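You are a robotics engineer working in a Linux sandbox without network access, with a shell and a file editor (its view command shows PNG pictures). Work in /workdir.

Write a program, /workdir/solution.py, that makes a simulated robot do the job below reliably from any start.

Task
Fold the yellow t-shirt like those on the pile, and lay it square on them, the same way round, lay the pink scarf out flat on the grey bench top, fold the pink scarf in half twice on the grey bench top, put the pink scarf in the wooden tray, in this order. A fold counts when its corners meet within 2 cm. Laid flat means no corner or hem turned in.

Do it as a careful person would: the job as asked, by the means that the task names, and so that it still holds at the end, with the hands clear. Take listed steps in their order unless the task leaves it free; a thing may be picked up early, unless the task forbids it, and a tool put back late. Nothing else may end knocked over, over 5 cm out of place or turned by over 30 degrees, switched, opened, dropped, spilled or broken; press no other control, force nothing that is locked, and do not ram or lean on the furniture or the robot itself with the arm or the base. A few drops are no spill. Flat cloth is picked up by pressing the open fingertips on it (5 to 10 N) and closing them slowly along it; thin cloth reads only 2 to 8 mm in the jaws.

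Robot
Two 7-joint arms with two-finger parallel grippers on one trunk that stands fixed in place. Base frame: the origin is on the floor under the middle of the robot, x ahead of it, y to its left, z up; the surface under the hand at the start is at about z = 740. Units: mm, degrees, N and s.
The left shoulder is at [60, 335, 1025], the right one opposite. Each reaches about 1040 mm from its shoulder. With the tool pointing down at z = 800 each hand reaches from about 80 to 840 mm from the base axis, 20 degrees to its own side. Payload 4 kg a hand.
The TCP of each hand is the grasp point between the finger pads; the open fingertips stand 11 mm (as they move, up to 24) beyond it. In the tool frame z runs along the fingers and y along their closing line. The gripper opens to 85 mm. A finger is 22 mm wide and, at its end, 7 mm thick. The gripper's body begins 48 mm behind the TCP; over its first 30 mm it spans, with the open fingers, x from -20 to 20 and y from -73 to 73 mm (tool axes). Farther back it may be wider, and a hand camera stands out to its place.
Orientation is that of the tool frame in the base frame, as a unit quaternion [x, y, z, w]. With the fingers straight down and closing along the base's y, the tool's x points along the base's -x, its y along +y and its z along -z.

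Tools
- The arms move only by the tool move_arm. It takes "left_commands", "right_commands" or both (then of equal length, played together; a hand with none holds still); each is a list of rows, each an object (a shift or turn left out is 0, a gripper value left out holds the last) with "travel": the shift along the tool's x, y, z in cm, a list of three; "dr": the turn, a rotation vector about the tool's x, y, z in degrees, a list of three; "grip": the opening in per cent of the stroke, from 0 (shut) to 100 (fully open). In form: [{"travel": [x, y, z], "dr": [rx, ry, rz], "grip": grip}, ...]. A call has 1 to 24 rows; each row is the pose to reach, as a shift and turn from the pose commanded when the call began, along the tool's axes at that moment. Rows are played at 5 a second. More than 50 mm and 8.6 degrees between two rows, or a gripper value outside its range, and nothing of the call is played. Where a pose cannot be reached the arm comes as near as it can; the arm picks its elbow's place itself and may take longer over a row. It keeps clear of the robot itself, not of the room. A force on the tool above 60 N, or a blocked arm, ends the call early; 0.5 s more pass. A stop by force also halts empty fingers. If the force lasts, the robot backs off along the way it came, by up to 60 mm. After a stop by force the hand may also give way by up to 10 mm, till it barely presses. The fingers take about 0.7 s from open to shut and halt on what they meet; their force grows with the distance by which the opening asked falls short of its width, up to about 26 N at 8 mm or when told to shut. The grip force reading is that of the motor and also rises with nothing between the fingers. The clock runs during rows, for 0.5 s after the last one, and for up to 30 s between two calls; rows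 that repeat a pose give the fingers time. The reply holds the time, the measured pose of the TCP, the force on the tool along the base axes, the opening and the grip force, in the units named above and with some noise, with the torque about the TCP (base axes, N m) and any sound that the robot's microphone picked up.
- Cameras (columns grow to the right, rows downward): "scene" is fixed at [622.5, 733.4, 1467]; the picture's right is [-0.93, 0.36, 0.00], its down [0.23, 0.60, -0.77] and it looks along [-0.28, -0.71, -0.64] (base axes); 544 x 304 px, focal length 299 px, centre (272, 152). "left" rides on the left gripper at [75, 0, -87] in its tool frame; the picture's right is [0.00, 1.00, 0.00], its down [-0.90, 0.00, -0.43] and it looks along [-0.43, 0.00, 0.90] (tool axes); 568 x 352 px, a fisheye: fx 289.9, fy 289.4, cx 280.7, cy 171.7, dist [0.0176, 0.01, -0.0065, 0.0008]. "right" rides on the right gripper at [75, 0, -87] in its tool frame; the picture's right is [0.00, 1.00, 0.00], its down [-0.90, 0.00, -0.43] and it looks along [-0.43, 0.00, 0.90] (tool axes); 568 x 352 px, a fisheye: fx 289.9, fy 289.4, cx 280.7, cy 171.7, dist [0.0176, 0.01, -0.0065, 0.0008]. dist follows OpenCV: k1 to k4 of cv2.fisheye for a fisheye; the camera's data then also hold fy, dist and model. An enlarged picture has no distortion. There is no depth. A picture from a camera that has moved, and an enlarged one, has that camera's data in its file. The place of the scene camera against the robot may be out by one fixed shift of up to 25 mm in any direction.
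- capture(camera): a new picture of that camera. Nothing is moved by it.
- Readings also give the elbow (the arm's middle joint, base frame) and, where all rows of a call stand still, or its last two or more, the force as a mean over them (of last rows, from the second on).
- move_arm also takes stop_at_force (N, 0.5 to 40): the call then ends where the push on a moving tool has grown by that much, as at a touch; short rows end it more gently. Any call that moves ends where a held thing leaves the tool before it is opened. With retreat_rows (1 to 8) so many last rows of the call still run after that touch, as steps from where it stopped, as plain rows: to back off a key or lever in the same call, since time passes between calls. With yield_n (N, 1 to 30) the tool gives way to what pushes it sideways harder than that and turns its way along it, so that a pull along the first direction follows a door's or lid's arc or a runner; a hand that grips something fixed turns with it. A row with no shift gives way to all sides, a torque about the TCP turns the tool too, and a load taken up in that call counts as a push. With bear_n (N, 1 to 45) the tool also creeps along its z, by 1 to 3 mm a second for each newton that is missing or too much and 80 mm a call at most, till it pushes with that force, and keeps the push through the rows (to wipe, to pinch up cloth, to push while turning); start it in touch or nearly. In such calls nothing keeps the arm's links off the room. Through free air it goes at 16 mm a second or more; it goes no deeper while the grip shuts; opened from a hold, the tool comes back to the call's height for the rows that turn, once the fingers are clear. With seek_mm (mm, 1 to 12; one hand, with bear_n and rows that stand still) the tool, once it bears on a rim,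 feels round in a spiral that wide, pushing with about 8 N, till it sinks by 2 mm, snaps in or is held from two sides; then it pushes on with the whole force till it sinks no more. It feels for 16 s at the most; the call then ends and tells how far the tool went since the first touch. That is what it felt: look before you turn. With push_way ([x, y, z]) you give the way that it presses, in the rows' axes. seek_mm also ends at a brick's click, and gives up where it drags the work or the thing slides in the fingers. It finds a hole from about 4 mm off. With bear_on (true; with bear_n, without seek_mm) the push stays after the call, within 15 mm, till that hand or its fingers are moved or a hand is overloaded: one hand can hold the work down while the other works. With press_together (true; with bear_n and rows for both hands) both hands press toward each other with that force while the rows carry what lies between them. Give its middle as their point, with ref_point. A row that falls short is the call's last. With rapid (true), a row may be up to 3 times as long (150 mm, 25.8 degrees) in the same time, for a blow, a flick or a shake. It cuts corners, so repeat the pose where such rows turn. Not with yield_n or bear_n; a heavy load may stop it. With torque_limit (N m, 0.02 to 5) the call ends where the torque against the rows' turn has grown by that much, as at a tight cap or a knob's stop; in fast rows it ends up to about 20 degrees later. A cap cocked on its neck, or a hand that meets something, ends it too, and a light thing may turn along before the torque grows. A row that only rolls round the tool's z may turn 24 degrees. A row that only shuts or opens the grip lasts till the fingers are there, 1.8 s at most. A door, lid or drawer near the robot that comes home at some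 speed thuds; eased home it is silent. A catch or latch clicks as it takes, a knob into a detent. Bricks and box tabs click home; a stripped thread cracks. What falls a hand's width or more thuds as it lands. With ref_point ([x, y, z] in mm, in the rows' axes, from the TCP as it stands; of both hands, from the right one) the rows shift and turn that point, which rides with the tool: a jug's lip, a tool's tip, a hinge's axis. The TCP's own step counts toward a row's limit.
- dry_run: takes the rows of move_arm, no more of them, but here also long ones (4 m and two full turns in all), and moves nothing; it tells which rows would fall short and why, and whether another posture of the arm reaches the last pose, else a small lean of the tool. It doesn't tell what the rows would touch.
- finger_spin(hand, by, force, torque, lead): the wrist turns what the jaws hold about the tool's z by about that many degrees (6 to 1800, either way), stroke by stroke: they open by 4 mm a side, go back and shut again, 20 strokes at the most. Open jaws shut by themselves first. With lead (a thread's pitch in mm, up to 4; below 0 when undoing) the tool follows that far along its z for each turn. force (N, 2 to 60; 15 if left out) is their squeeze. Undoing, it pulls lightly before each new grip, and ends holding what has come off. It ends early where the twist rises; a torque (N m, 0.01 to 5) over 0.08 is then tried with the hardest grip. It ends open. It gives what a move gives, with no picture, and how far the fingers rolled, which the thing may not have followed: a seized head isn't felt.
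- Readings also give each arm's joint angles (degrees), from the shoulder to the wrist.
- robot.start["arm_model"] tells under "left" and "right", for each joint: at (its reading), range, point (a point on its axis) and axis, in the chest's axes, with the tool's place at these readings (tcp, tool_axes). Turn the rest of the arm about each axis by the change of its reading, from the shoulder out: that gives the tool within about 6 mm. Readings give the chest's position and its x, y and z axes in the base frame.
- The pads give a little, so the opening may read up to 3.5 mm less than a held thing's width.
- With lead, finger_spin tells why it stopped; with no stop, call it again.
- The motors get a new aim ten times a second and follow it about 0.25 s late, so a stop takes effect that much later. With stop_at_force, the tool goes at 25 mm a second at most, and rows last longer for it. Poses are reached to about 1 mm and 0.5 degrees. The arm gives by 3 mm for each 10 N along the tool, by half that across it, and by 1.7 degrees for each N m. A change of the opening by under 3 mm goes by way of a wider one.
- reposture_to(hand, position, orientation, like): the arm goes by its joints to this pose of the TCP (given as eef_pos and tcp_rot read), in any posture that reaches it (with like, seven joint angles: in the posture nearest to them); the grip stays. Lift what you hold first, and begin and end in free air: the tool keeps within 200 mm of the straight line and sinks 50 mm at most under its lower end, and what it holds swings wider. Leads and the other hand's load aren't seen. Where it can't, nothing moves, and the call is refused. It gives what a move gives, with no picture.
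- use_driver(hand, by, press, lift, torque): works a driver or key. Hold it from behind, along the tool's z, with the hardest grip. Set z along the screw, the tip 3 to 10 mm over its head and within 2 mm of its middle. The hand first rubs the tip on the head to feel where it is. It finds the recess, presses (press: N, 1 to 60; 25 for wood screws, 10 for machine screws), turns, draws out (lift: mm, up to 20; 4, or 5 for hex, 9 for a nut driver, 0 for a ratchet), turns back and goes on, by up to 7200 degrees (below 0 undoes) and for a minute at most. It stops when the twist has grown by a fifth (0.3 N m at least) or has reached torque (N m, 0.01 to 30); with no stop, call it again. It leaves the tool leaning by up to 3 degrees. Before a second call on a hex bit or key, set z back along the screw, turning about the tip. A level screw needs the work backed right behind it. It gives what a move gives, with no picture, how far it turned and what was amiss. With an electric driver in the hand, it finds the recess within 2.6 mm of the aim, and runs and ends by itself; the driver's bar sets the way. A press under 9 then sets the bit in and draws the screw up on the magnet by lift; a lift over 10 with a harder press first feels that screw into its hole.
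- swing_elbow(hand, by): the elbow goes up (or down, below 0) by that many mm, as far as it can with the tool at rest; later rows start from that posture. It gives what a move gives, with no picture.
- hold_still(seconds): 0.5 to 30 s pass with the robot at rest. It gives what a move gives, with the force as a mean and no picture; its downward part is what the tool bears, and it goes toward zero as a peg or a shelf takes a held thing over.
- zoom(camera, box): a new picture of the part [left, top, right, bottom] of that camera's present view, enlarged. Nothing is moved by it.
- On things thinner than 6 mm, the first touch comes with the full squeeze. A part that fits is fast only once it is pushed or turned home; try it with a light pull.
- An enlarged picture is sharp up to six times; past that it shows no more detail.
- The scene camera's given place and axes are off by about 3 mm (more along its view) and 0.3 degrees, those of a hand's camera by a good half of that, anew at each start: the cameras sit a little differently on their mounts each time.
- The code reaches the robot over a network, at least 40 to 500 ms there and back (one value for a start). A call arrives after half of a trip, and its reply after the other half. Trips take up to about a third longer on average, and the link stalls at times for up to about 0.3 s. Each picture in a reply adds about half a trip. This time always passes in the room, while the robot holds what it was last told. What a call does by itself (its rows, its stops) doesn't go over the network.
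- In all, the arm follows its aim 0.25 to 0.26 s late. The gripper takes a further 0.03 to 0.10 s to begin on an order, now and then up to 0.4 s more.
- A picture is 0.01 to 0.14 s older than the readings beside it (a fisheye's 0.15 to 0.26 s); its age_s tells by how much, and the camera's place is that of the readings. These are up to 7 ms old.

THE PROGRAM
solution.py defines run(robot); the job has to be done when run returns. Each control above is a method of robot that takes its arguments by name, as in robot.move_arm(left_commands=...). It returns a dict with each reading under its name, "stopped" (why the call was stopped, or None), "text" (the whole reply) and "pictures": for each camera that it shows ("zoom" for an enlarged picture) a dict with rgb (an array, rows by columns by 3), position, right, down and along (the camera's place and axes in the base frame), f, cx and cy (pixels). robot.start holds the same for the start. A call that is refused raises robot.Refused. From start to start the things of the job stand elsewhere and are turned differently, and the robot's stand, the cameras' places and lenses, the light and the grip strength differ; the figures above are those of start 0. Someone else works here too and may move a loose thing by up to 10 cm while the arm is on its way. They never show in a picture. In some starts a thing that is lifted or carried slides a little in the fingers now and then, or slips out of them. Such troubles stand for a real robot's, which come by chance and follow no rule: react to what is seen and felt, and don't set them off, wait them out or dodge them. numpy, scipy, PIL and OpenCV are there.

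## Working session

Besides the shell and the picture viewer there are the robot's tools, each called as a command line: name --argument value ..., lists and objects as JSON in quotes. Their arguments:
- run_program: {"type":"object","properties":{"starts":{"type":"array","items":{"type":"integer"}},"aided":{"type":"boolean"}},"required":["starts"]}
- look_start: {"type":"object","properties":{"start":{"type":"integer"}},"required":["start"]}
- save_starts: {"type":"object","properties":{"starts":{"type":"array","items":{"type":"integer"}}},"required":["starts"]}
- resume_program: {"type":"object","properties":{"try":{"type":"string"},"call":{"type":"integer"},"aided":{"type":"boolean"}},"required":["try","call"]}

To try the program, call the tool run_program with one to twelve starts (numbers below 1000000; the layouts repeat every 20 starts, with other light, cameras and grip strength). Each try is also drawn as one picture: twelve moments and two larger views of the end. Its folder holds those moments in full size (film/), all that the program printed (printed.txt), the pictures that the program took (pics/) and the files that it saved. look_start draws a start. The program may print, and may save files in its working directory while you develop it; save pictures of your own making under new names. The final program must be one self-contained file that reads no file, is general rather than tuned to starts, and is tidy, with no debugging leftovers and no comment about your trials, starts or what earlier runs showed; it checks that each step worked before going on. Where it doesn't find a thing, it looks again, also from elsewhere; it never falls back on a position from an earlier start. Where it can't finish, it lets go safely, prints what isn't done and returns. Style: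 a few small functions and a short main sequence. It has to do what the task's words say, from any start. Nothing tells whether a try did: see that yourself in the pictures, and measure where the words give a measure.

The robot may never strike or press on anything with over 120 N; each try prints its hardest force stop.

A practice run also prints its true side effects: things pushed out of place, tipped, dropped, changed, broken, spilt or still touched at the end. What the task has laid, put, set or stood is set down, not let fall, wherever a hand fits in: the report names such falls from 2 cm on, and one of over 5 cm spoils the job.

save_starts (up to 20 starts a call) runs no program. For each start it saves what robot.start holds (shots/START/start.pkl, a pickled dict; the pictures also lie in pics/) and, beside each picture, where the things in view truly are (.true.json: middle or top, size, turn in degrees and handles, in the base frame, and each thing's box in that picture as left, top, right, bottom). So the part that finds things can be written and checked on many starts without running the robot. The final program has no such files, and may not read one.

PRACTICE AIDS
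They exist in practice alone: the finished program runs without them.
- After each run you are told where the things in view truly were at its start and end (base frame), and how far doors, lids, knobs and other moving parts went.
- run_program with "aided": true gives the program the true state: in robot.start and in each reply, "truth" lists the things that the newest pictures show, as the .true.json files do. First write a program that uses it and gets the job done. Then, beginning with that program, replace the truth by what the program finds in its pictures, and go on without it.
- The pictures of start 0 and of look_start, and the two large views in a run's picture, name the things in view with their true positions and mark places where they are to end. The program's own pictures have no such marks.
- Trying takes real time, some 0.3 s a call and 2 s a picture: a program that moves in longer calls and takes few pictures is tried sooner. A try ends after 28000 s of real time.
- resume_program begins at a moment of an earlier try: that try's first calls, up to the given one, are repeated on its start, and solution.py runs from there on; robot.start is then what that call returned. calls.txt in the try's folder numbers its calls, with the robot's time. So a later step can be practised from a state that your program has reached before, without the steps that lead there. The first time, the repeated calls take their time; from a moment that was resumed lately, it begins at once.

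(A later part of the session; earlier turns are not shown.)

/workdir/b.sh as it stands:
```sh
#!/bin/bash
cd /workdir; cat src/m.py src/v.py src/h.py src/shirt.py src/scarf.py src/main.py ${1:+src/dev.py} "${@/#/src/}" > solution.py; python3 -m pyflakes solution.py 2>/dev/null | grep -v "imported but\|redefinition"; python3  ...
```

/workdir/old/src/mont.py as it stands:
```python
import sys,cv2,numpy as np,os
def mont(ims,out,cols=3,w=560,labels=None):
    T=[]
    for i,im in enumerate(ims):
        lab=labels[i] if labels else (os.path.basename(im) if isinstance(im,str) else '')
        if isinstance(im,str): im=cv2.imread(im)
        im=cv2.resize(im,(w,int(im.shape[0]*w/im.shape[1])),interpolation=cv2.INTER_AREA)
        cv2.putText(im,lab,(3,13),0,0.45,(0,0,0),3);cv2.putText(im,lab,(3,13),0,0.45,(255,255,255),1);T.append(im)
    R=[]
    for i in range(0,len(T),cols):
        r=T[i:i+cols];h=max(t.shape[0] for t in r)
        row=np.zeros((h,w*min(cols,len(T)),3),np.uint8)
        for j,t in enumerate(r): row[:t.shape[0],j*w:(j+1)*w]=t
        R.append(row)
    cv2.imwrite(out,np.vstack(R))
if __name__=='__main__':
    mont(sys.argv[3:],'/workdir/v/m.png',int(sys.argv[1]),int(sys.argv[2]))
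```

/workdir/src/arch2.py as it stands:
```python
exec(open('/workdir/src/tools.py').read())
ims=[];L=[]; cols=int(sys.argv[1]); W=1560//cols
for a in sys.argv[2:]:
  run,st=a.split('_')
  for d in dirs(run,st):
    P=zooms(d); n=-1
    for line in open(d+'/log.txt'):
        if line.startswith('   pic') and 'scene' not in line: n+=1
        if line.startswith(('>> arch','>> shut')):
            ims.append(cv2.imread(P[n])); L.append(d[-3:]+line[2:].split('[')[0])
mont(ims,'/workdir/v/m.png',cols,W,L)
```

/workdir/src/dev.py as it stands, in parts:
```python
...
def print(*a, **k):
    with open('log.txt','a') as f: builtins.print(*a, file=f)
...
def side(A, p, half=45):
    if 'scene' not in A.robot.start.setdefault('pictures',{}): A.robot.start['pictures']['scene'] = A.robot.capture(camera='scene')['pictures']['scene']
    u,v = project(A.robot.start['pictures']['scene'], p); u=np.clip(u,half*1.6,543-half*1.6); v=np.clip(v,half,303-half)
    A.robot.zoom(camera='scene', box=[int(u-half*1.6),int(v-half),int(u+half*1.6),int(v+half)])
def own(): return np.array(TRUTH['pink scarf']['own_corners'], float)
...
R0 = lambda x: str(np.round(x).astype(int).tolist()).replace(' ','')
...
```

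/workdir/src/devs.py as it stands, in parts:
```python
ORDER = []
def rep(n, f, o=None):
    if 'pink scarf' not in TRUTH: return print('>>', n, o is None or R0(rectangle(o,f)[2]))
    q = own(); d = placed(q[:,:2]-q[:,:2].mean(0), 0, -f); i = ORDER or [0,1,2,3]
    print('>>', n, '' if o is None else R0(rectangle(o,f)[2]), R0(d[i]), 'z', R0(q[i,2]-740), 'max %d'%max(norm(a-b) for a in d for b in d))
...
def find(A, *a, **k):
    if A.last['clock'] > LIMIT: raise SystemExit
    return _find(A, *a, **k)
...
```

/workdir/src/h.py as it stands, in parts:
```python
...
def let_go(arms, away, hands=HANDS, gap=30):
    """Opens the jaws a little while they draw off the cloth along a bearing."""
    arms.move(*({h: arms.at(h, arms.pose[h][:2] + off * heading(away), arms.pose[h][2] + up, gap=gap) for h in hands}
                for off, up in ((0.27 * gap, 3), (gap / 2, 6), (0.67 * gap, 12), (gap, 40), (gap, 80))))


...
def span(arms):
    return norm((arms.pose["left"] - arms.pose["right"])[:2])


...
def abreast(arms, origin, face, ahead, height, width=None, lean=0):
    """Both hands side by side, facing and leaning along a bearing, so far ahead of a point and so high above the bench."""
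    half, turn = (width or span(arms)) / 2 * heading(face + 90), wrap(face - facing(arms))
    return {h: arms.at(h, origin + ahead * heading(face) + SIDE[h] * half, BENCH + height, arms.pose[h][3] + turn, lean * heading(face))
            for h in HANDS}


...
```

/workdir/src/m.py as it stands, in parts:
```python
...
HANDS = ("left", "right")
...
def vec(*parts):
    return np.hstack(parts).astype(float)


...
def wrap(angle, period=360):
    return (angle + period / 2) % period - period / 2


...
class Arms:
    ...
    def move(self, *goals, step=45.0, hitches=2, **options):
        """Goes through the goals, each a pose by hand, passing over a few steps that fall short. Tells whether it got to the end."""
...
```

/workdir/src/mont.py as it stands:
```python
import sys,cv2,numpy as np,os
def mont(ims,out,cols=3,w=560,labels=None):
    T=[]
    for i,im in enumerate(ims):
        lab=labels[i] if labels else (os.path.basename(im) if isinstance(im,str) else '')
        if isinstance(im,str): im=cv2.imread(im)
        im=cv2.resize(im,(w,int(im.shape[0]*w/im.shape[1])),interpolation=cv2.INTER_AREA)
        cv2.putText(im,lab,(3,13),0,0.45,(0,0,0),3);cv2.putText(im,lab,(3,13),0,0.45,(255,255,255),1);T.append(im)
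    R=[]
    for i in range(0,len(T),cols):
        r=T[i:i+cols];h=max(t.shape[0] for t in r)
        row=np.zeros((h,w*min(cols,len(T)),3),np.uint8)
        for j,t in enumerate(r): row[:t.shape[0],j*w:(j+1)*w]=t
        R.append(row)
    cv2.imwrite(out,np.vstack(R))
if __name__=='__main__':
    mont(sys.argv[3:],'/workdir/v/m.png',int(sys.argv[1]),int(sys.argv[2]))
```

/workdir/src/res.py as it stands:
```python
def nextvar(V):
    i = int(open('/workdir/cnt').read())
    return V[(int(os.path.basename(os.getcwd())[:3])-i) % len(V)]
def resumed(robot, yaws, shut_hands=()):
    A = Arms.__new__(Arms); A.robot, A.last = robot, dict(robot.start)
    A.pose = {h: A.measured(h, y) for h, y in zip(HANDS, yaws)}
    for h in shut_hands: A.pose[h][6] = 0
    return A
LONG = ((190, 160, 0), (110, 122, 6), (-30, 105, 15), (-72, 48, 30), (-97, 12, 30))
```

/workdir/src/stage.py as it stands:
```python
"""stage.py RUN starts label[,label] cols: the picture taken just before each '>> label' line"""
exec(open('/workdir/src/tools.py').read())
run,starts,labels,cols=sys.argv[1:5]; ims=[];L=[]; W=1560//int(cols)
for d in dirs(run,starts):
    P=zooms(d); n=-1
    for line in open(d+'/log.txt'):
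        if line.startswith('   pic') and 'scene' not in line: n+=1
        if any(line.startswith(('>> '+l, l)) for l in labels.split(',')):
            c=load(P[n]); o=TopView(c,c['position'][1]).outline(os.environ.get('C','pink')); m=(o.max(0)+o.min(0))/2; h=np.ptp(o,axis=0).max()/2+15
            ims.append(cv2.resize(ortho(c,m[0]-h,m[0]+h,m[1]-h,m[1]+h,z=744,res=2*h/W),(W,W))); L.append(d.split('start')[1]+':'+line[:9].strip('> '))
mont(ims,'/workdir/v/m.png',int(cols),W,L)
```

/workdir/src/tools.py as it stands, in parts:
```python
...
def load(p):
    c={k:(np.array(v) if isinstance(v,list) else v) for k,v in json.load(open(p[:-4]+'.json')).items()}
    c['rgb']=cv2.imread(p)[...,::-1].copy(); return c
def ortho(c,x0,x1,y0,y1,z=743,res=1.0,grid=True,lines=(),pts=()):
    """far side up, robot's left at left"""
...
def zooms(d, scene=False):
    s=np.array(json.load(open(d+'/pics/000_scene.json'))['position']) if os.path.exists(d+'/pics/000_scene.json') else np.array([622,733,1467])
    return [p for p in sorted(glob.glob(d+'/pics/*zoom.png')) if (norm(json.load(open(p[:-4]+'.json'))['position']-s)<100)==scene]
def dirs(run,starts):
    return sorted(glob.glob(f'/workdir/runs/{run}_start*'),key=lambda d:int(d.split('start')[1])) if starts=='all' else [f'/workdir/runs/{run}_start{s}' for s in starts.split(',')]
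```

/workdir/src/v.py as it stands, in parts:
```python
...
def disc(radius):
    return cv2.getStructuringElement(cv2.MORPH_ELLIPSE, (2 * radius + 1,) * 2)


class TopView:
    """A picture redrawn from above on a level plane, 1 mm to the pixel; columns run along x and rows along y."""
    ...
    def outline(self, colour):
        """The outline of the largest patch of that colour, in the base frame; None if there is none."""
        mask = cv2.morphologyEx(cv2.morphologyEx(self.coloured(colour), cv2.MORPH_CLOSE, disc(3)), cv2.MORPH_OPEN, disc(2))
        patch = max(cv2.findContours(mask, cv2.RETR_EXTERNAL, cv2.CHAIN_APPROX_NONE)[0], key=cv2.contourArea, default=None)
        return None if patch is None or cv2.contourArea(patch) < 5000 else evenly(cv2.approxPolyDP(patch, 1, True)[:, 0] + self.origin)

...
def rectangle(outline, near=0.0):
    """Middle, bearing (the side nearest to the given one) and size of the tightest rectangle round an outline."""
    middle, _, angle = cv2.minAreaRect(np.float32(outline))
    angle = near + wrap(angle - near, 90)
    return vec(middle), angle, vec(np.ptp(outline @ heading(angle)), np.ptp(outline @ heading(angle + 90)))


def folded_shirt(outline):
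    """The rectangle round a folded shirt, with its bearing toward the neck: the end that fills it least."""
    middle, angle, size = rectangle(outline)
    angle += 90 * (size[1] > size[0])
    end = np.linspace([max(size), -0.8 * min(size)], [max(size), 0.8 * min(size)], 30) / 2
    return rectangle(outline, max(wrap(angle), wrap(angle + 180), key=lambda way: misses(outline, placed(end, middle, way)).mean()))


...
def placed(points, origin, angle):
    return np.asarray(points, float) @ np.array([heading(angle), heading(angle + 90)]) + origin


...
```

```bash
cd /workdir; sed -i 's/ims.append(cv2.imread(P\[n\]));/im=cv2.imread(P[n]); h,w=im.shape[:2]; ims.append(im[int(.2*h):int(.6*h),int(.3*w):int(.7*w)]);/' src/arch2.py; python3 src/arch2.py 7 056_all; cp v/m.png v/a.png; python3 src/stage.py 056 241,244,249 fold1,again,fold2,square 7; python3 -c "
import cv2,numpy as np
a=cv2.imread('v/a.png');b=cv2.imread('v/m.png');cv2.imwrite('v/m.png',np.vstack([a,b]))"; grep -h ">> fold2" runs/056_start24[14]/log.txt
```

```text
>> fold2 [183,173] [[-20,-2],[4,-4],[17,-2],[0,6]] z [1,1,1,2] max 37
>> fold2 [175,173] [[-16,-14],[6,3],[7,8],[4,4]] z [0,4,5,10] max 31
```

View /workdir/v/m.png

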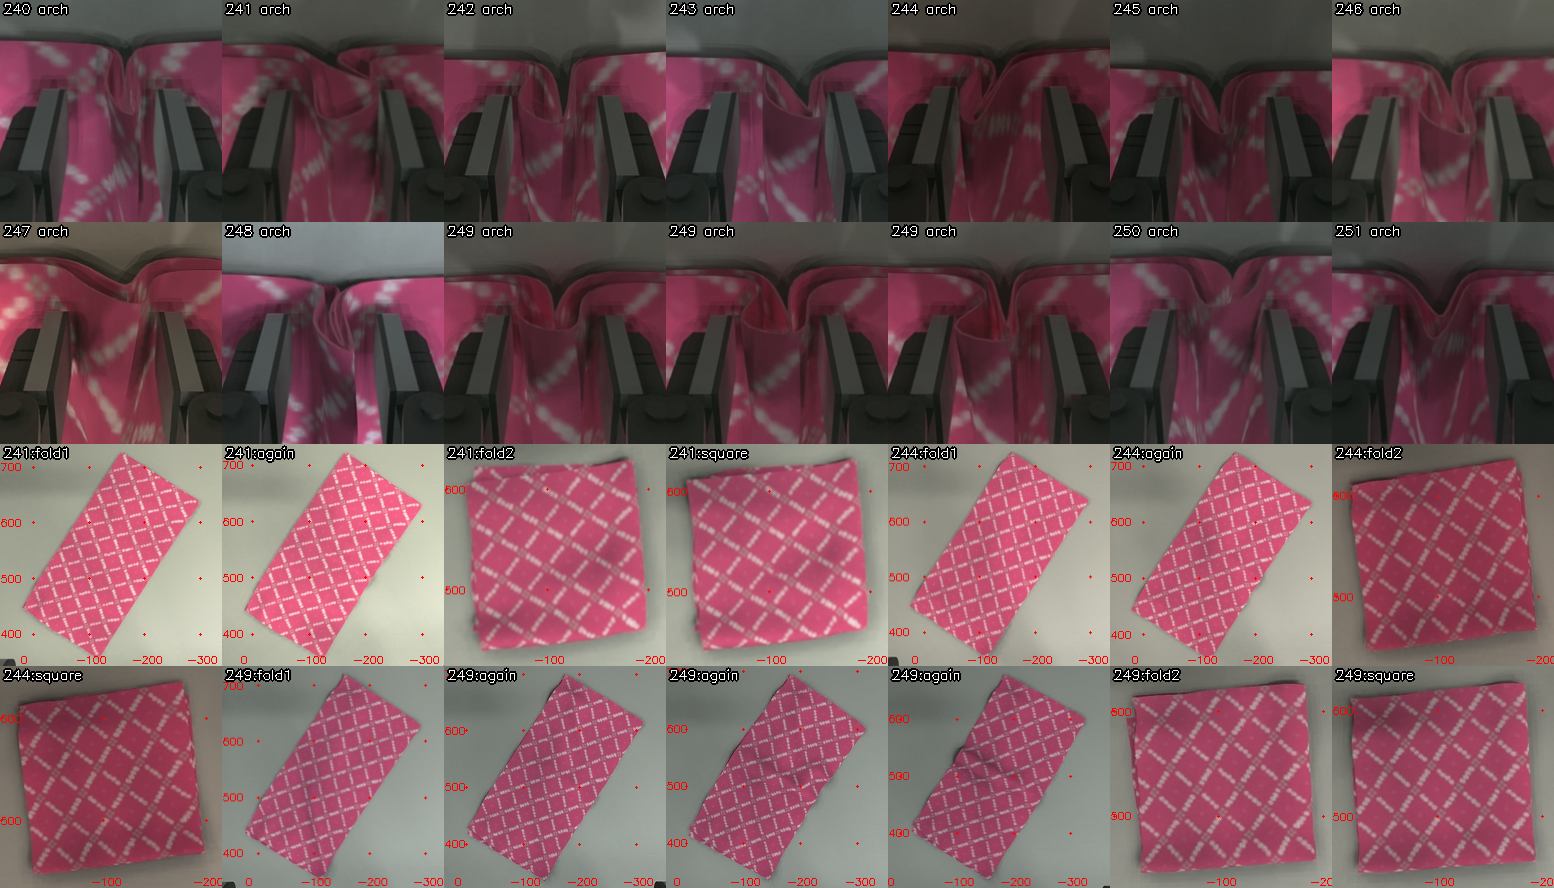

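```bash
cd /workdir && cat > src/strip.py <<'E'
"""strip.py RUNS: the shirt after the side folds, and half widths from the print's middle"""
exec(open('/workdir/src/tools.py').read())
ims=[];L=[]
def prof(c,z):
    v=TopView(c,c['position'][1],z); o=v.outline('yellow')
    inner=cv2.erode(cv2.fillPoly(np.zeros(v.seen.shape,np.uint8),[np.int32(o-v.origin)],1),disc(8))
    w=np.argwhere(inner&(v.saturation<0.65*np.median(v.saturation[inner>0])))[:,::-1]+v.origin
    m,a,s=rectangle(w); a+=90*(s[0]>s[1])
    return o,m,a
for run in sys.argv[1:]:
  for d in dirs(run,'all'):
    P=zooms(d)
    for i,p in enumerate(P):
        c=load(p); o=TopView(c,c['position'][1]).outline('yellow')
        if o is None: continue
        m,a,s=folded_shirt(o)
        if 400<s[0]<480 and 150<s[1]<225: break
    o,pm,pa=prof(c,750.); pa=a+wrap(pa-a,180); al,ac=placed(o-pm,0,-pa).T
    S=' '.join('%3d/%3d'%(ac[abs(al-x)<12].max(),-ac[abs(al-x)<12].min()) for x in (70,0,-80,-280))
    h=240; im=ortho(c,m[0]-h,m[0]+h,m[1]-h,m[1]+h,z=750,res=1,grid=False); im=cv2.warpAffine(im,cv2.getRotationMatrix2D((h,h),-a,1),(2*h,2*h))[:,h-130:h+130]
    ims.append(im); L.append(d[-3:])
    o,pm,pa=prof(load(P[i+1]),800.); pa=wrap(pa,180); al,ac=placed(o-pm,0,-pa).T
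    print(d[-3:],'strip',S,' pile',' '.join('%3d/%3d'%(ac[abs(al-x)<12].max(),-ac[abs(al-x)<12].min()) for x in (70,0,-80)))
cv2.imwrite('/workdir/v/m.png',np.vstack([np.hstack(ims[i:i+6]) for i in range(0,12,6)]))
E
python3 src/strip.py 051 042
```

```text
220 strip  82/ 78  79/ 84  76/ 86  81/ 81  pile  91/110  82/102  77/ 93
221 strip  82/ 78  81/ 79  80/ 80  89/ 70  pile  93/112  85/102  78/ 87
223 strip  77/ 75  83/ 80  72/ 81  82/ 77  pile 101/ 94  91/ 84  78/ 77
224 strip  80/ 71  79/ 78  79/ 82  83/ 79  pile  89/ 99  81/ 94  78/ 86
225 strip  79/ 69  86/ 77  73/ 82  84/ 80  pile 100/ 89  86/ 87  66/ 85
226 strip  77/ 76  78/ 81  81/ 85  88/ 76  pile  93/ 97  83/ 94  78/ 88
228 strip  -7/ 36  34/ 38  87/ 37 115/ 41  pile  76/ 71  72/ 73  71/ 73
229 strip  87/ 70  85/ 74  87/ 77  95/ 69  pile  97/106  84/ 97  77/ 90
230 strip  77/ 69  88/ 75  76/ 80  82/ 79  pile 106/ 87  93/ 81  84/ 71
231 strip  57/ 92  65/ 97  53/ 99  62/ 96  pile  99/ 86  91/ 84  84/ 74
235 strip  78/ 77  77/ 84  73/ 88  74/ 89  pile  99/101  91/ 91  83/ 80
239 strip  79/ 82  73/ 85  68/ 91  52/120  pile 101/ 94  98/ 87  89/ 70
167 strip  76/ 73  84/ 78  69/ 83  75/ 81  pile  97/ 84  89/ 82  77/ 78
168 strip  -4/ 27  31/ 34  73/ 41 100/ 65  pile  72/ 70  71/ 71  73/ 72
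171 strip  74/ 68  80/ 75  70/ 82  79/ 86  pile 111/ 83  98/ 80  80/ 75Traceback (most recent call last):
  File "/workdir/src/strip.py", line 18, in <module>
    o,pm,pa=prof(c,750.); pa=a+wrap(pa-a,180); al,ac=placed(o-pm,0,-pa).T
            ~~~~^^^^^^^^
  File "/workdir/src/strip.py", line 8, in prof
    m,a,s=rectangle(w); a+=90*(s[0]>s[1])
          ~~~~~~~~~^^^
  File "<string>", line 235, in rectangle
    return _methods._ptp(a, axis=axis, out=out, **kwargs)
           ~~~~~~~~~~~~~^^^^^^^^^^^^^^^^^^^^^^^^^^^^^^^^^
    umr_maximum(a, axis, None, out, keepdims),
    ~~~~~~~~~~~^^^^^^^^^^^^^^^^^^^^^^^^^^^^^^
ValueError: zero-size array to reduction operation maximum which has no identity
```

View /workdir/v/m.png

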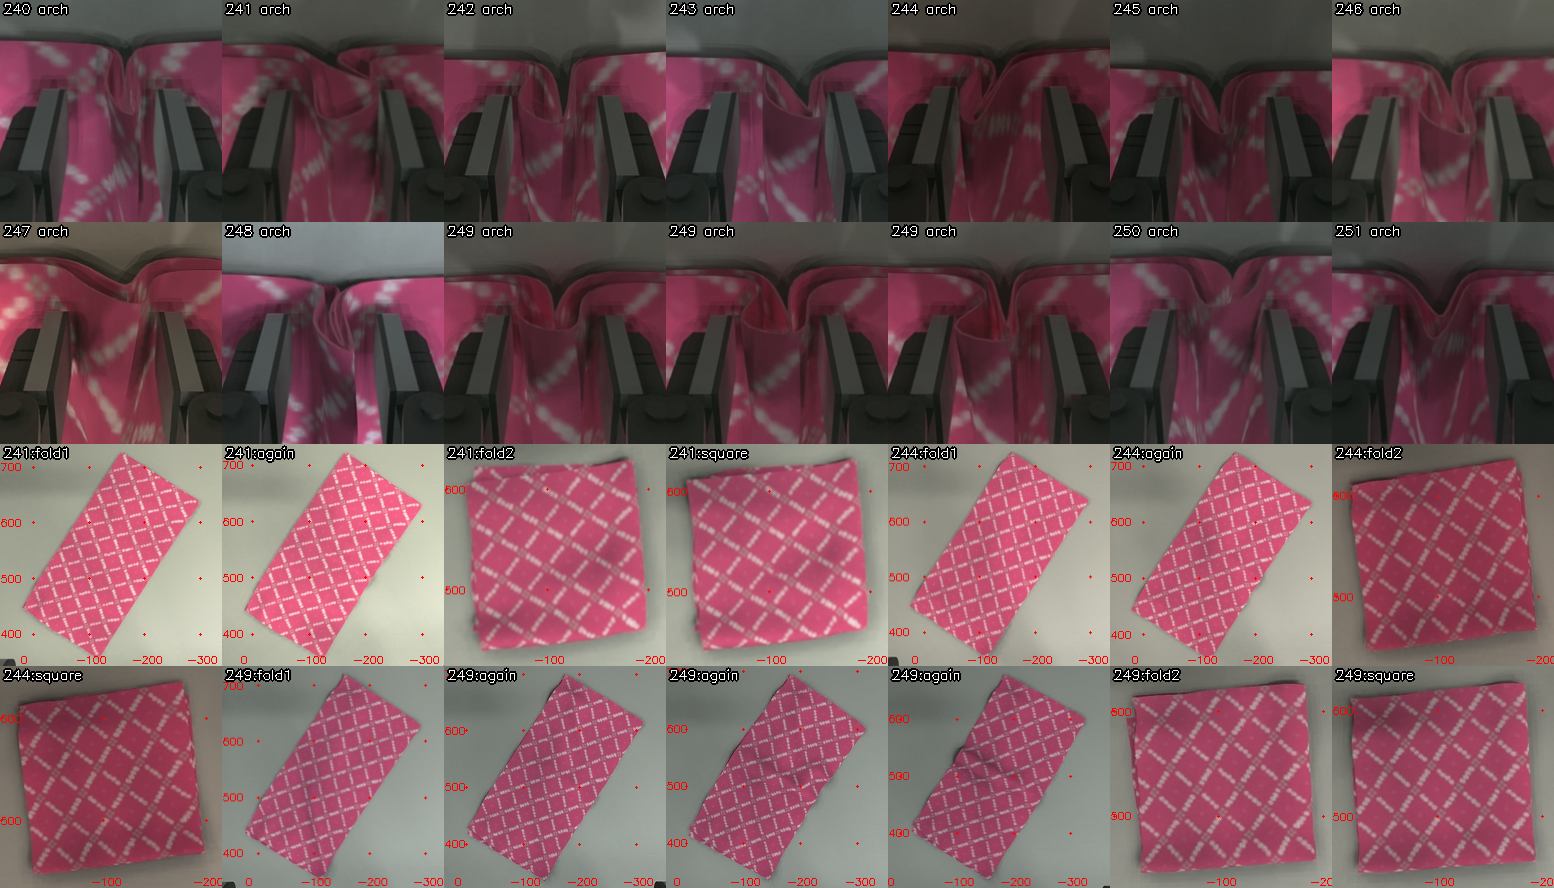

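```bash
cd /workdir && tail -22 runs/056_start244/log.txt | cut -c1-190; tail -18 runs/056_start244/calls.txt; grep -A12 ">> arch" runs/042_start179/log.txt | cut -c1-190
```

```text
   pic 64 zoom right
   truth pink {own_corners: [[440, 18, 741], [724, -161, 741], [720, -163, 745], [442, 20, 741]], lies_open: 0.52, top_z: 747.0}
>> again [173,339] [[1,167],[-2,167],[2,-168],[-1,-166]] z [1,1,1,5] max 335
>> undo
shut      323/155.9 | r [505, -198, 742, -123, 0, 0] e3 F[0, 1, 3] w4.8 el47 q-122
>> w right 4.8
   pic 71 zoom left
   truth pink {own_corners: [[455, -18, 741], [690, -164, 741], [685, -166, 745], [457, -16, 741]], lies_open: 0.45, top_z: 776.0}
>> arch  [[-137,0],[-138,-3],[139,3],[136,-1]] z [1,1,1,5] max 276
work_jaws_shut 358/162.3 | l [562, -107, 749, 57, 0, 0] e1 F[0, 0, 0] w3.4 el47 q-88 | r [487, -224, 757, -123, 1, 0] e2 F[-1, 1, 0] w4.8 el46 q-121
>> w left 3.4
>> w right 4.8
carry     384/166.4 | l [770, -50, 920, 90, 19, -11] e1 F[0, 1, 1] w3.2 el32 q-110 | r [770, -184, 919, -90, 8, 2] e1 F[1, 0, 1] w4.8 el14 q-98
carry     411/170.1 | l [477, -48, 754, 90, 30, 0] e2 F[0, -1, 2] w3.5 el136 q-129 | r [479, -184, 752, -90, 30, 0] e2 F[0, 0, 0] w4.8 el61 q-112
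let_go    418/172.6 | l [449, -48, 833, 90, 30, 0] e1 F[0, 0, 0] w29.6 el150 q-130 | r [448, -186, 831, -90, 30, 0] e1 F[0, 0, 1] w30.2 el70 q-103
   pic 77 zoom left
   truth pink {own_corners: [[608, -20, 744], [609, -15, 745], [606, -19, 750], [586, -37, 740]], lies_open: 0.26, top_z: 757.0}
>> fold2 [175,173] [[-16,-14],[6,3],[7,8],[4,4]] z [0,4,5,10] max 31
   pic 84 zoom left
   truth pink {own_corners: [[609, -21, 742], [611, -16, 743], [608, -19, 748], [587, -37, 740]], lies_open: 0.26, top_z: 757.0}
>> square [175,172] [[-17,-14],[5,2],[7,7],[4,4]] z [0,2,3,8] max 31
Wed Dec 23 05:56:30 2026
67 151.4 s move_arm
68 153.8 s move_arm
69 155.9 s move_arm
70 160.4 s move_arm
71 160.5 s zoom
72 162.3 s move_arm
73 166.4 s move_arm
74 170.1 s move_arm
75 172.6 s move_arm
76 176.6 s move_arm
77 176.7 s zoom
78 178.4 s move_arm
79 181.7 s move_arm
80 182.5 s move_arm
81 183.4 s move_arm
82 192.5 s move_arm
83 195.1 s move_arm
84 195.3 s zoom
>> arch  [[-138,2],[-141,0],[138,-4],[141,2]] z [2,1,8,12] max 281
work_jaws_shut 2979/318.9 | l [552, 1, 748, 66, 0, 0] e3 F[0, 0, -1] w3.2 el78 q-81 | r [498, -127, 760, -115, 0, 0] e2 F[2, 0, 0] w3.2 el51 q-123
>> w left 3.2
>> w right 3.2
carry     3018/323.0 | l [768, 54, 919, 90, 14, -6] e4 F[0, -2, 0] w3.2 el42 q-102 | r [770, -86, 921, -90, 12, 4] e1 F[0, 2, 0] w3.2 el21 q-104
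carry     3057/326.9 | l [477, 51, 754, 91, 30, 0] e2 F[0, -1, 1] w3.2 el93 q-80 | r [477, -85, 751, -90, 30, 0] e2 F[0, 0, 0] w3.2 el95 q-116
let_go    3070/328.7 | l [446, 53, 831, 90, 30, 0] e3 F[1, 0, 1] w30.2 el175 q-88 | r [446, -84, 833, -90, 30, 0] e3 F[0, -1, 0] w30.4 el127 q-113
   pic 155 zoom left
   truth pink {own_corners: [[607, 83, 741], [606, 77, 748], [605, 84, 751], [554, 28, 741]], lies_open: 0.26, top_z: 756.0}
>> fold2 [176,172] [[-39,-40],[14,15],[13,9],[12,16]] z [1,1,8,11] max 76
   pic 162 zoom left
   truth pink {own_corners: [[604, 84, 741], [605, 78, 751], [601, 84, 754], [553, 29, 741]], lies_open: 0.26, top_z: 756.0}
>> square [173,172] [[-38,-40],[13,15],[14,9],[10,15]] z [1,1,11,14] max 75
```

```bash
cd /workdir; cat > src/e39.py <<'E'
def _run(robot):
    A = resumed(robot, (90,-90), HANDS); w = span(A); place = vec(575,-117)
    def see(n):
        side(A, vec(A.pose['left'][0]+20, -60, 780), 25); print('>>', n, R0(own()[[3,0,1,2]]-vec(A.pose['left'][:2],740)))
    see('hung')
    for p in ((190,160,0),(165,148,2),(140,136,4),(110,122,6),(60,116,9),(-30,105,15),(-72,48,30)):
        A.move(abreast(A, place, 0, p[0], p[1], w, p[2]), step=30); see(p)
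E
./b.sh devs.py res.py e39.py
```

```text
(no output)
```

resume_program --try "056_start244" --call 73 --aided true

```text
start 244: the program ran to its end; ended at 178 s after 16 calls; force stops 0; side effects: scarf is still touched; picture: runs/057_start244/film.png
truly, at the start (base frame, mm): yellow t-shirt middle [621.0, -576.0, 774.0], its own corners (two of the hem, then the upper outer ends) [[559.0, -574.0, 742.0], [615.0, -575.0, 741.0], [656.0, -672.0, 741.0], [567.0, -494.0, 741.0]], the middle of its top edge [706.0, -592.0, 745.0], 20% lying open; pink scarf middle [643.0, 284.0, 757.0], its own corners [[676.0, 250.0, 741.0], [706.0, 363.0, 741.0], [545.0, 371.0, 741.0], [535.0, 169.0, 741.0]], 37% lying open; grey bench top top [598.0, -160.0, 740.0], turned 90.0 degrees; wooden tray top [363.0, 240.0, 746.0], turned -90.0 degrees; wooden tray middle [363.0, 240.0, 754.0], turned -90.0 degrees
truly, at the end (base frame, mm): yellow t-shirt middle [621.0, -576.0, 774.0], its own corners (two of the hem, then the upper outer ends) [[559.0, -574.0, 742.0], [615.0, -575.0, 741.0], [656.0, -672.0, 741.0], [567.0, -494.0, 741.0]], the middle of its top edge [706.0, -592.0, 745.0], 20% lying open; pink scarf middle [543.0, -104.0, 755.0], its own corners [[603.0, -20.0, 741.0], [603.0, -15.0, 742.0], [601.0, -16.0, 745.0], [565.0, -55.0, 741.0]], 21% lying open; grey bench top top [598.0, -160.0, 740.0], turned 90.0 degrees; wooden tray top [363.0, 240.0, 746.0], turned -90.0 degrees; wooden tray middle [363.0, 240.0, 754.0], turned -90.0 degrees; folded green t-shirt middle [368.0, -591.0, 750.0], turned -100.0 degrees; folded teal t-shirt middle [358.0, -588.0, 771.0], turned -97.0 degrees
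```

```bash
cd /workdir; grep -h -E "^(>>|   !)" runs/057_start244/log.txt | cut -c1-170; python3 src/mont.py 4 390 runs/057_start244/pics/*zoom.png
```

```text
>> hung [[-15,9,44],[-3,15,43],[12,23,46],[17,24,56]]
>> (190, 160, 0) [[-15,14,23],[-3,19,22],[10,24,25],[16,27,34]]
>> (165, 148, 2) [[-6,21,12],[9,20,10],[10,27,13],[17,30,23]]
>> (140, 136, 4) [[-20,11,1],[4,17,4],[8,20,1],[11,23,8]]
>> (110, 122, 6) [[4,8,1],[42,25,1],[44,29,1],[43,28,4]]
>> (60, 116, 9) [[6,-1,1],[46,27,1],[46,32,1],[44,30,3]]
>> (-30, 105, 15) [[20,-4,1],[58,30,1],[57,35,2],[55,33,3]]
>> (-72, 48, 30) [[62,-5,1],[100,30,1],[100,35,2],[98,34,5]]
```

View /workdir/v/m.png

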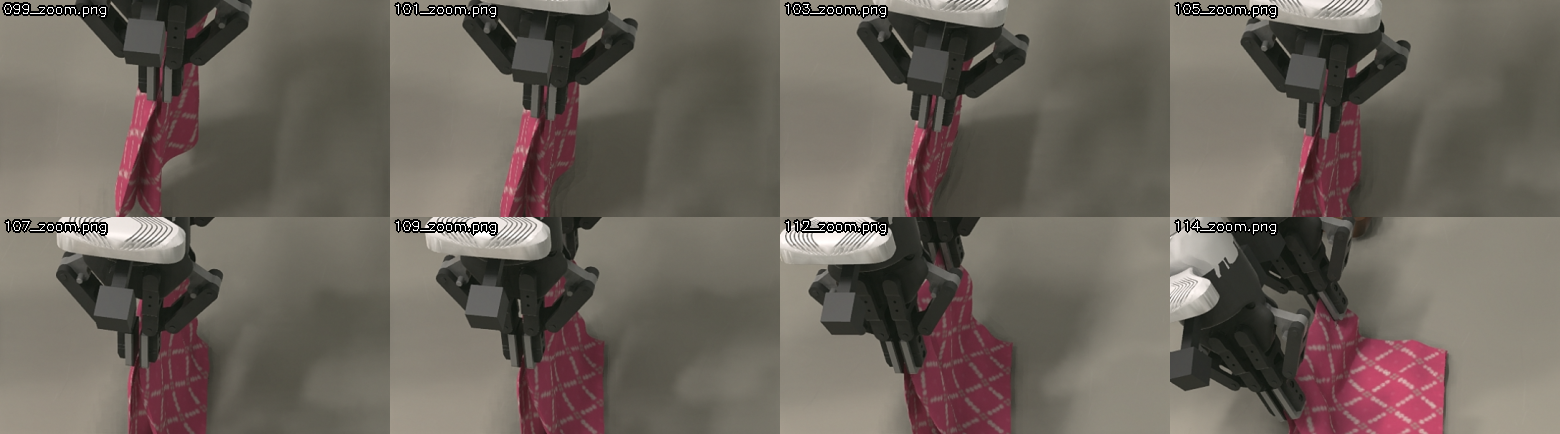

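```bash
cd /workdir && echo 58 > cnt; cat > src/e39.py <<'E'
def _run(robot):
    A = resumed(robot, (90,-90), HANDS); w = span(A); place = vec(575,-117); ORDER[:] = [3,0,1,2]
    V = nextvar(['roll slow','roll','fast']); print('>>', V)
    def see(n):
        side(A, vec(A.pose['left'][0]+20, -30, 750), 25); print('>>', n, R0(own()[[3,0,1,2]]-vec(A.pose['left'][:2],740)))
    def P(a,z,lean,dip):
        g = abreast(A, place, 0, a, z, (w*w-dip*dip)**.5, lean); g['right'][2] -= dip
        for h in HANDS: g[h][5] += np.degrees(dip/w)
        return g
    path = ((195,180,0,30),(150,150,3,30),(100,132,6,25),(50,120,9,10),(-30,105,15,0),(-72,48,30,0),(-97,12,30,0))
    if V == 'roll slow':
        for p in path: A.move(P(*p), step=30); see(p)
    elif V == 'roll': A.move(*[P(*p) for p in path], step=30)
    else:
        A.move(P(195,155,0,0), step=30); A.move(P(70,118,8,0), P(-30,105,15,0), step=135); see('down'); A.move(*[P(*p) for p in path[-2:]], step=30)
    let_go(A, 180)
    o = find(A,'pink',place,300,hand='left')[0]; rep('fold2', 0, o)
E
./b.sh devs.py res.py e39.py
```

```text
(no output)
```

resume_program --try "056_start244" --call 73 --aided true

```text
start 244: the program ran to its end; ended at 183 s after 18 calls; force stops 0; side effects: none; picture: runs/058_start244/film.png
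truly, at the start (base frame, mm): yellow t-shirt middle [621.0, -576.0, 774.0], its own corners (two of the hem, then the upper outer ends) [[559.0, -574.0, 742.0], [615.0, -575.0, 741.0], [656.0, -672.0, 741.0], [567.0, -494.0, 741.0]], the middle of its top edge [706.0, -592.0, 745.0], 20% lying open; pink scarf middle [643.0, 284.0, 757.0], its own corners [[676.0, 250.0, 741.0], [706.0, 363.0, 741.0], [545.0, 371.0, 741.0], [535.0, 169.0, 741.0]], 37% lying open; grey bench top top [598.0, -160.0, 740.0], turned 90.0 degrees; wooden tray top [363.0, 240.0, 746.0], turned -90.0 degrees; wooden tray middle [363.0, 240.0, 754.0], turned -90.0 degrees
truly, at the end (base frame, mm): yellow t-shirt middle [621.0, -576.0, 774.0], its own corners (two of the hem, then the upper outer ends) [[559.0, -574.0, 742.0], [615.0, -575.0, 741.0], [656.0, -672.0, 741.0], [567.0, -494.0, 741.0]], the middle of its top edge [706.0, -592.0, 745.0], 20% lying open; pink scarf middle [538.0, -104.0, 743.0], its own corners [[610.0, -21.0, 743.0], [612.0, -17.0, 745.0], [608.0, -20.0, 749.0], [588.0, -38.0, 740.0]], 26% lying open; grey bench top top [598.0, -160.0, 740.0], turned 90.0 degrees; wooden tray top [363.0, 240.0, 746.0], turned -90.0 degrees; folded teal t-shirt middle [358.0, -588.0, 771.0], turned -97.0 degrees; folded green t-shirt middle [368.0, -591.0, 750.0], turned -100.0 degrees
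```

resume_program --try "056_start244" --call 73 --aided true

```text
start 244: the program ran to its end; ended at 177 s after 4 calls; force stops 0; side effects: none; picture: runs/059_start244/film.png
truly, at the start (base frame, mm): yellow t-shirt middle [621.0, -576.0, 774.0], its own corners (two of the hem, then the upper outer ends) [[559.0, -574.0, 742.0], [615.0, -575.0, 741.0], [656.0, -672.0, 741.0], [567.0, -494.0, 741.0]], the middle of its top edge [706.0, -592.0, 745.0], 20% lying open; pink scarf middle [643.0, 284.0, 757.0], its own corners [[676.0, 250.0, 741.0], [706.0, 363.0, 741.0], [545.0, 371.0, 741.0], [535.0, 169.0, 741.0]], 37% lying open; grey bench top top [598.0, -160.0, 740.0], turned 90.0 degrees; wooden tray top [363.0, 240.0, 746.0], turned -90.0 degrees; wooden tray middle [363.0, 240.0, 754.0], turned -90.0 degrees
truly, at the end (base frame, mm): yellow t-shirt middle [621.0, -576.0, 774.0], its own corners (two of the hem, then the upper outer ends) [[559.0, -574.0, 742.0], [615.0, -575.0, 741.0], [656.0, -672.0, 741.0], [567.0, -494.0, 741.0]], the middle of its top edge [706.0, -592.0, 745.0], 20% lying open; pink scarf middle [541.0, -104.0, 743.0], its own corners [[611.0, -18.0, 744.0], [613.0, -18.0, 745.0], [609.0, -21.0, 748.0], [605.0, -17.0, 741.0]], 26% lying open; grey bench top top [598.0, -160.0, 740.0], turned 90.0 degrees; wooden tray top [363.0, 240.0, 746.0], turned -90.0 degrees; folded teal t-shirt middle [358.0, -588.0, 771.0], turned -97.0 degrees; folded green t-shirt middle [368.0, -591.0, 750.0], turned -100.0 degrees
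```

resume_program --try "056_start244" --call 73 --aided true

```text
start 244: the program ran to its end; ended at 178 s after 8 calls; force stops 0; side effects: none; picture: runs/060_start244/film.png
truly, at the start (base frame, mm): yellow t-shirt middle [621.0, -576.0, 774.0], its own corners (two of the hem, then the upper outer ends) [[559.0, -574.0, 742.0], [615.0, -575.0, 741.0], [656.0, -672.0, 741.0], [567.0, -494.0, 741.0]], the middle of its top edge [706.0, -592.0, 745.0], 20% lying open; pink scarf middle [643.0, 284.0, 757.0], its own corners [[676.0, 250.0, 741.0], [706.0, 363.0, 741.0], [545.0, 371.0, 741.0], [535.0, 169.0, 741.0]], 37% lying open; grey bench top top [598.0, -160.0, 740.0], turned 90.0 degrees; wooden tray top [363.0, 240.0, 746.0], turned -90.0 degrees; wooden tray middle [363.0, 240.0, 754.0], turned -90.0 degrees
truly, at the end (base frame, mm): yellow t-shirt middle [621.0, -576.0, 774.0], its own corners (two of the hem, then the upper outer ends) [[559.0, -574.0, 742.0], [615.0, -575.0, 741.0], [656.0, -672.0, 741.0], [567.0, -494.0, 741.0]], the middle of its top edge [706.0, -592.0, 745.0], 20% lying open; pink scarf middle [539.0, -106.0, 743.0], its own corners [[614.0, -25.0, 745.0], [615.0, -21.0, 746.0], [610.0, -23.0, 750.0], [591.0, -41.0, 740.0]], 26% lying open; grey bench top top [598.0, -160.0, 740.0], turned 90.0 degrees; wooden tray top [363.0, 240.0, 746.0], turned -90.0 degrees; folded teal t-shirt middle [358.0, -588.0, 771.0], turned -97.0 degrees; folded green t-shirt middle [368.0, -591.0, 750.0], turned -100.0 degrees
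```

```bash
cd /workdir; grep -h -E "^(>>|   !)" runs/0{58,59,60}_start244/log.txt | cut -c1-170
```

```text
>> roll slow
>> (195, 180, 0, 30) [[-14,25,44],[-4,32,44],[13,42,50],[18,44,61]]
>> (150, 150, 3, 30) [[-18,36,17],[-9,41,17],[7,48,21],[14,49,31]]
>> (100, 132, 6, 25) [[8,22,1],[26,42,4],[30,40,1],[26,41,8]]
>> (50, 120, 9, 10) [[18,20,1],[39,38,1],[39,41,2],[36,39,4]]
>> (-30, 105, 15, 0) [[43,12,1],[64,30,1],[64,33,1],[62,31,4]]
>> (-72, 48, 30, 0) [[85,12,0],[107,30,3],[108,34,4],[105,32,8]]
>> (-97, 12, 30, 0) [[110,12,0],[132,29,3],[133,33,5],[129,30,9]]
>> fold2 [174,172] [[-16,-14],[6,3],[8,7],[4,4]] z [0,3,5,9] max 31
>> roll
>> fold2 [174,171] [[-4,2],[2,0],[4,0],[-1,-2]] z [1,4,5,8] max 8
>> fast
>> down [[47,8,1],[69,24,1],[72,28,1],[70,25,4]]
>> fold2 [174,174] [[-16,-14],[6,2],[8,6],[3,4]] z [0,5,6,10] max 31
```

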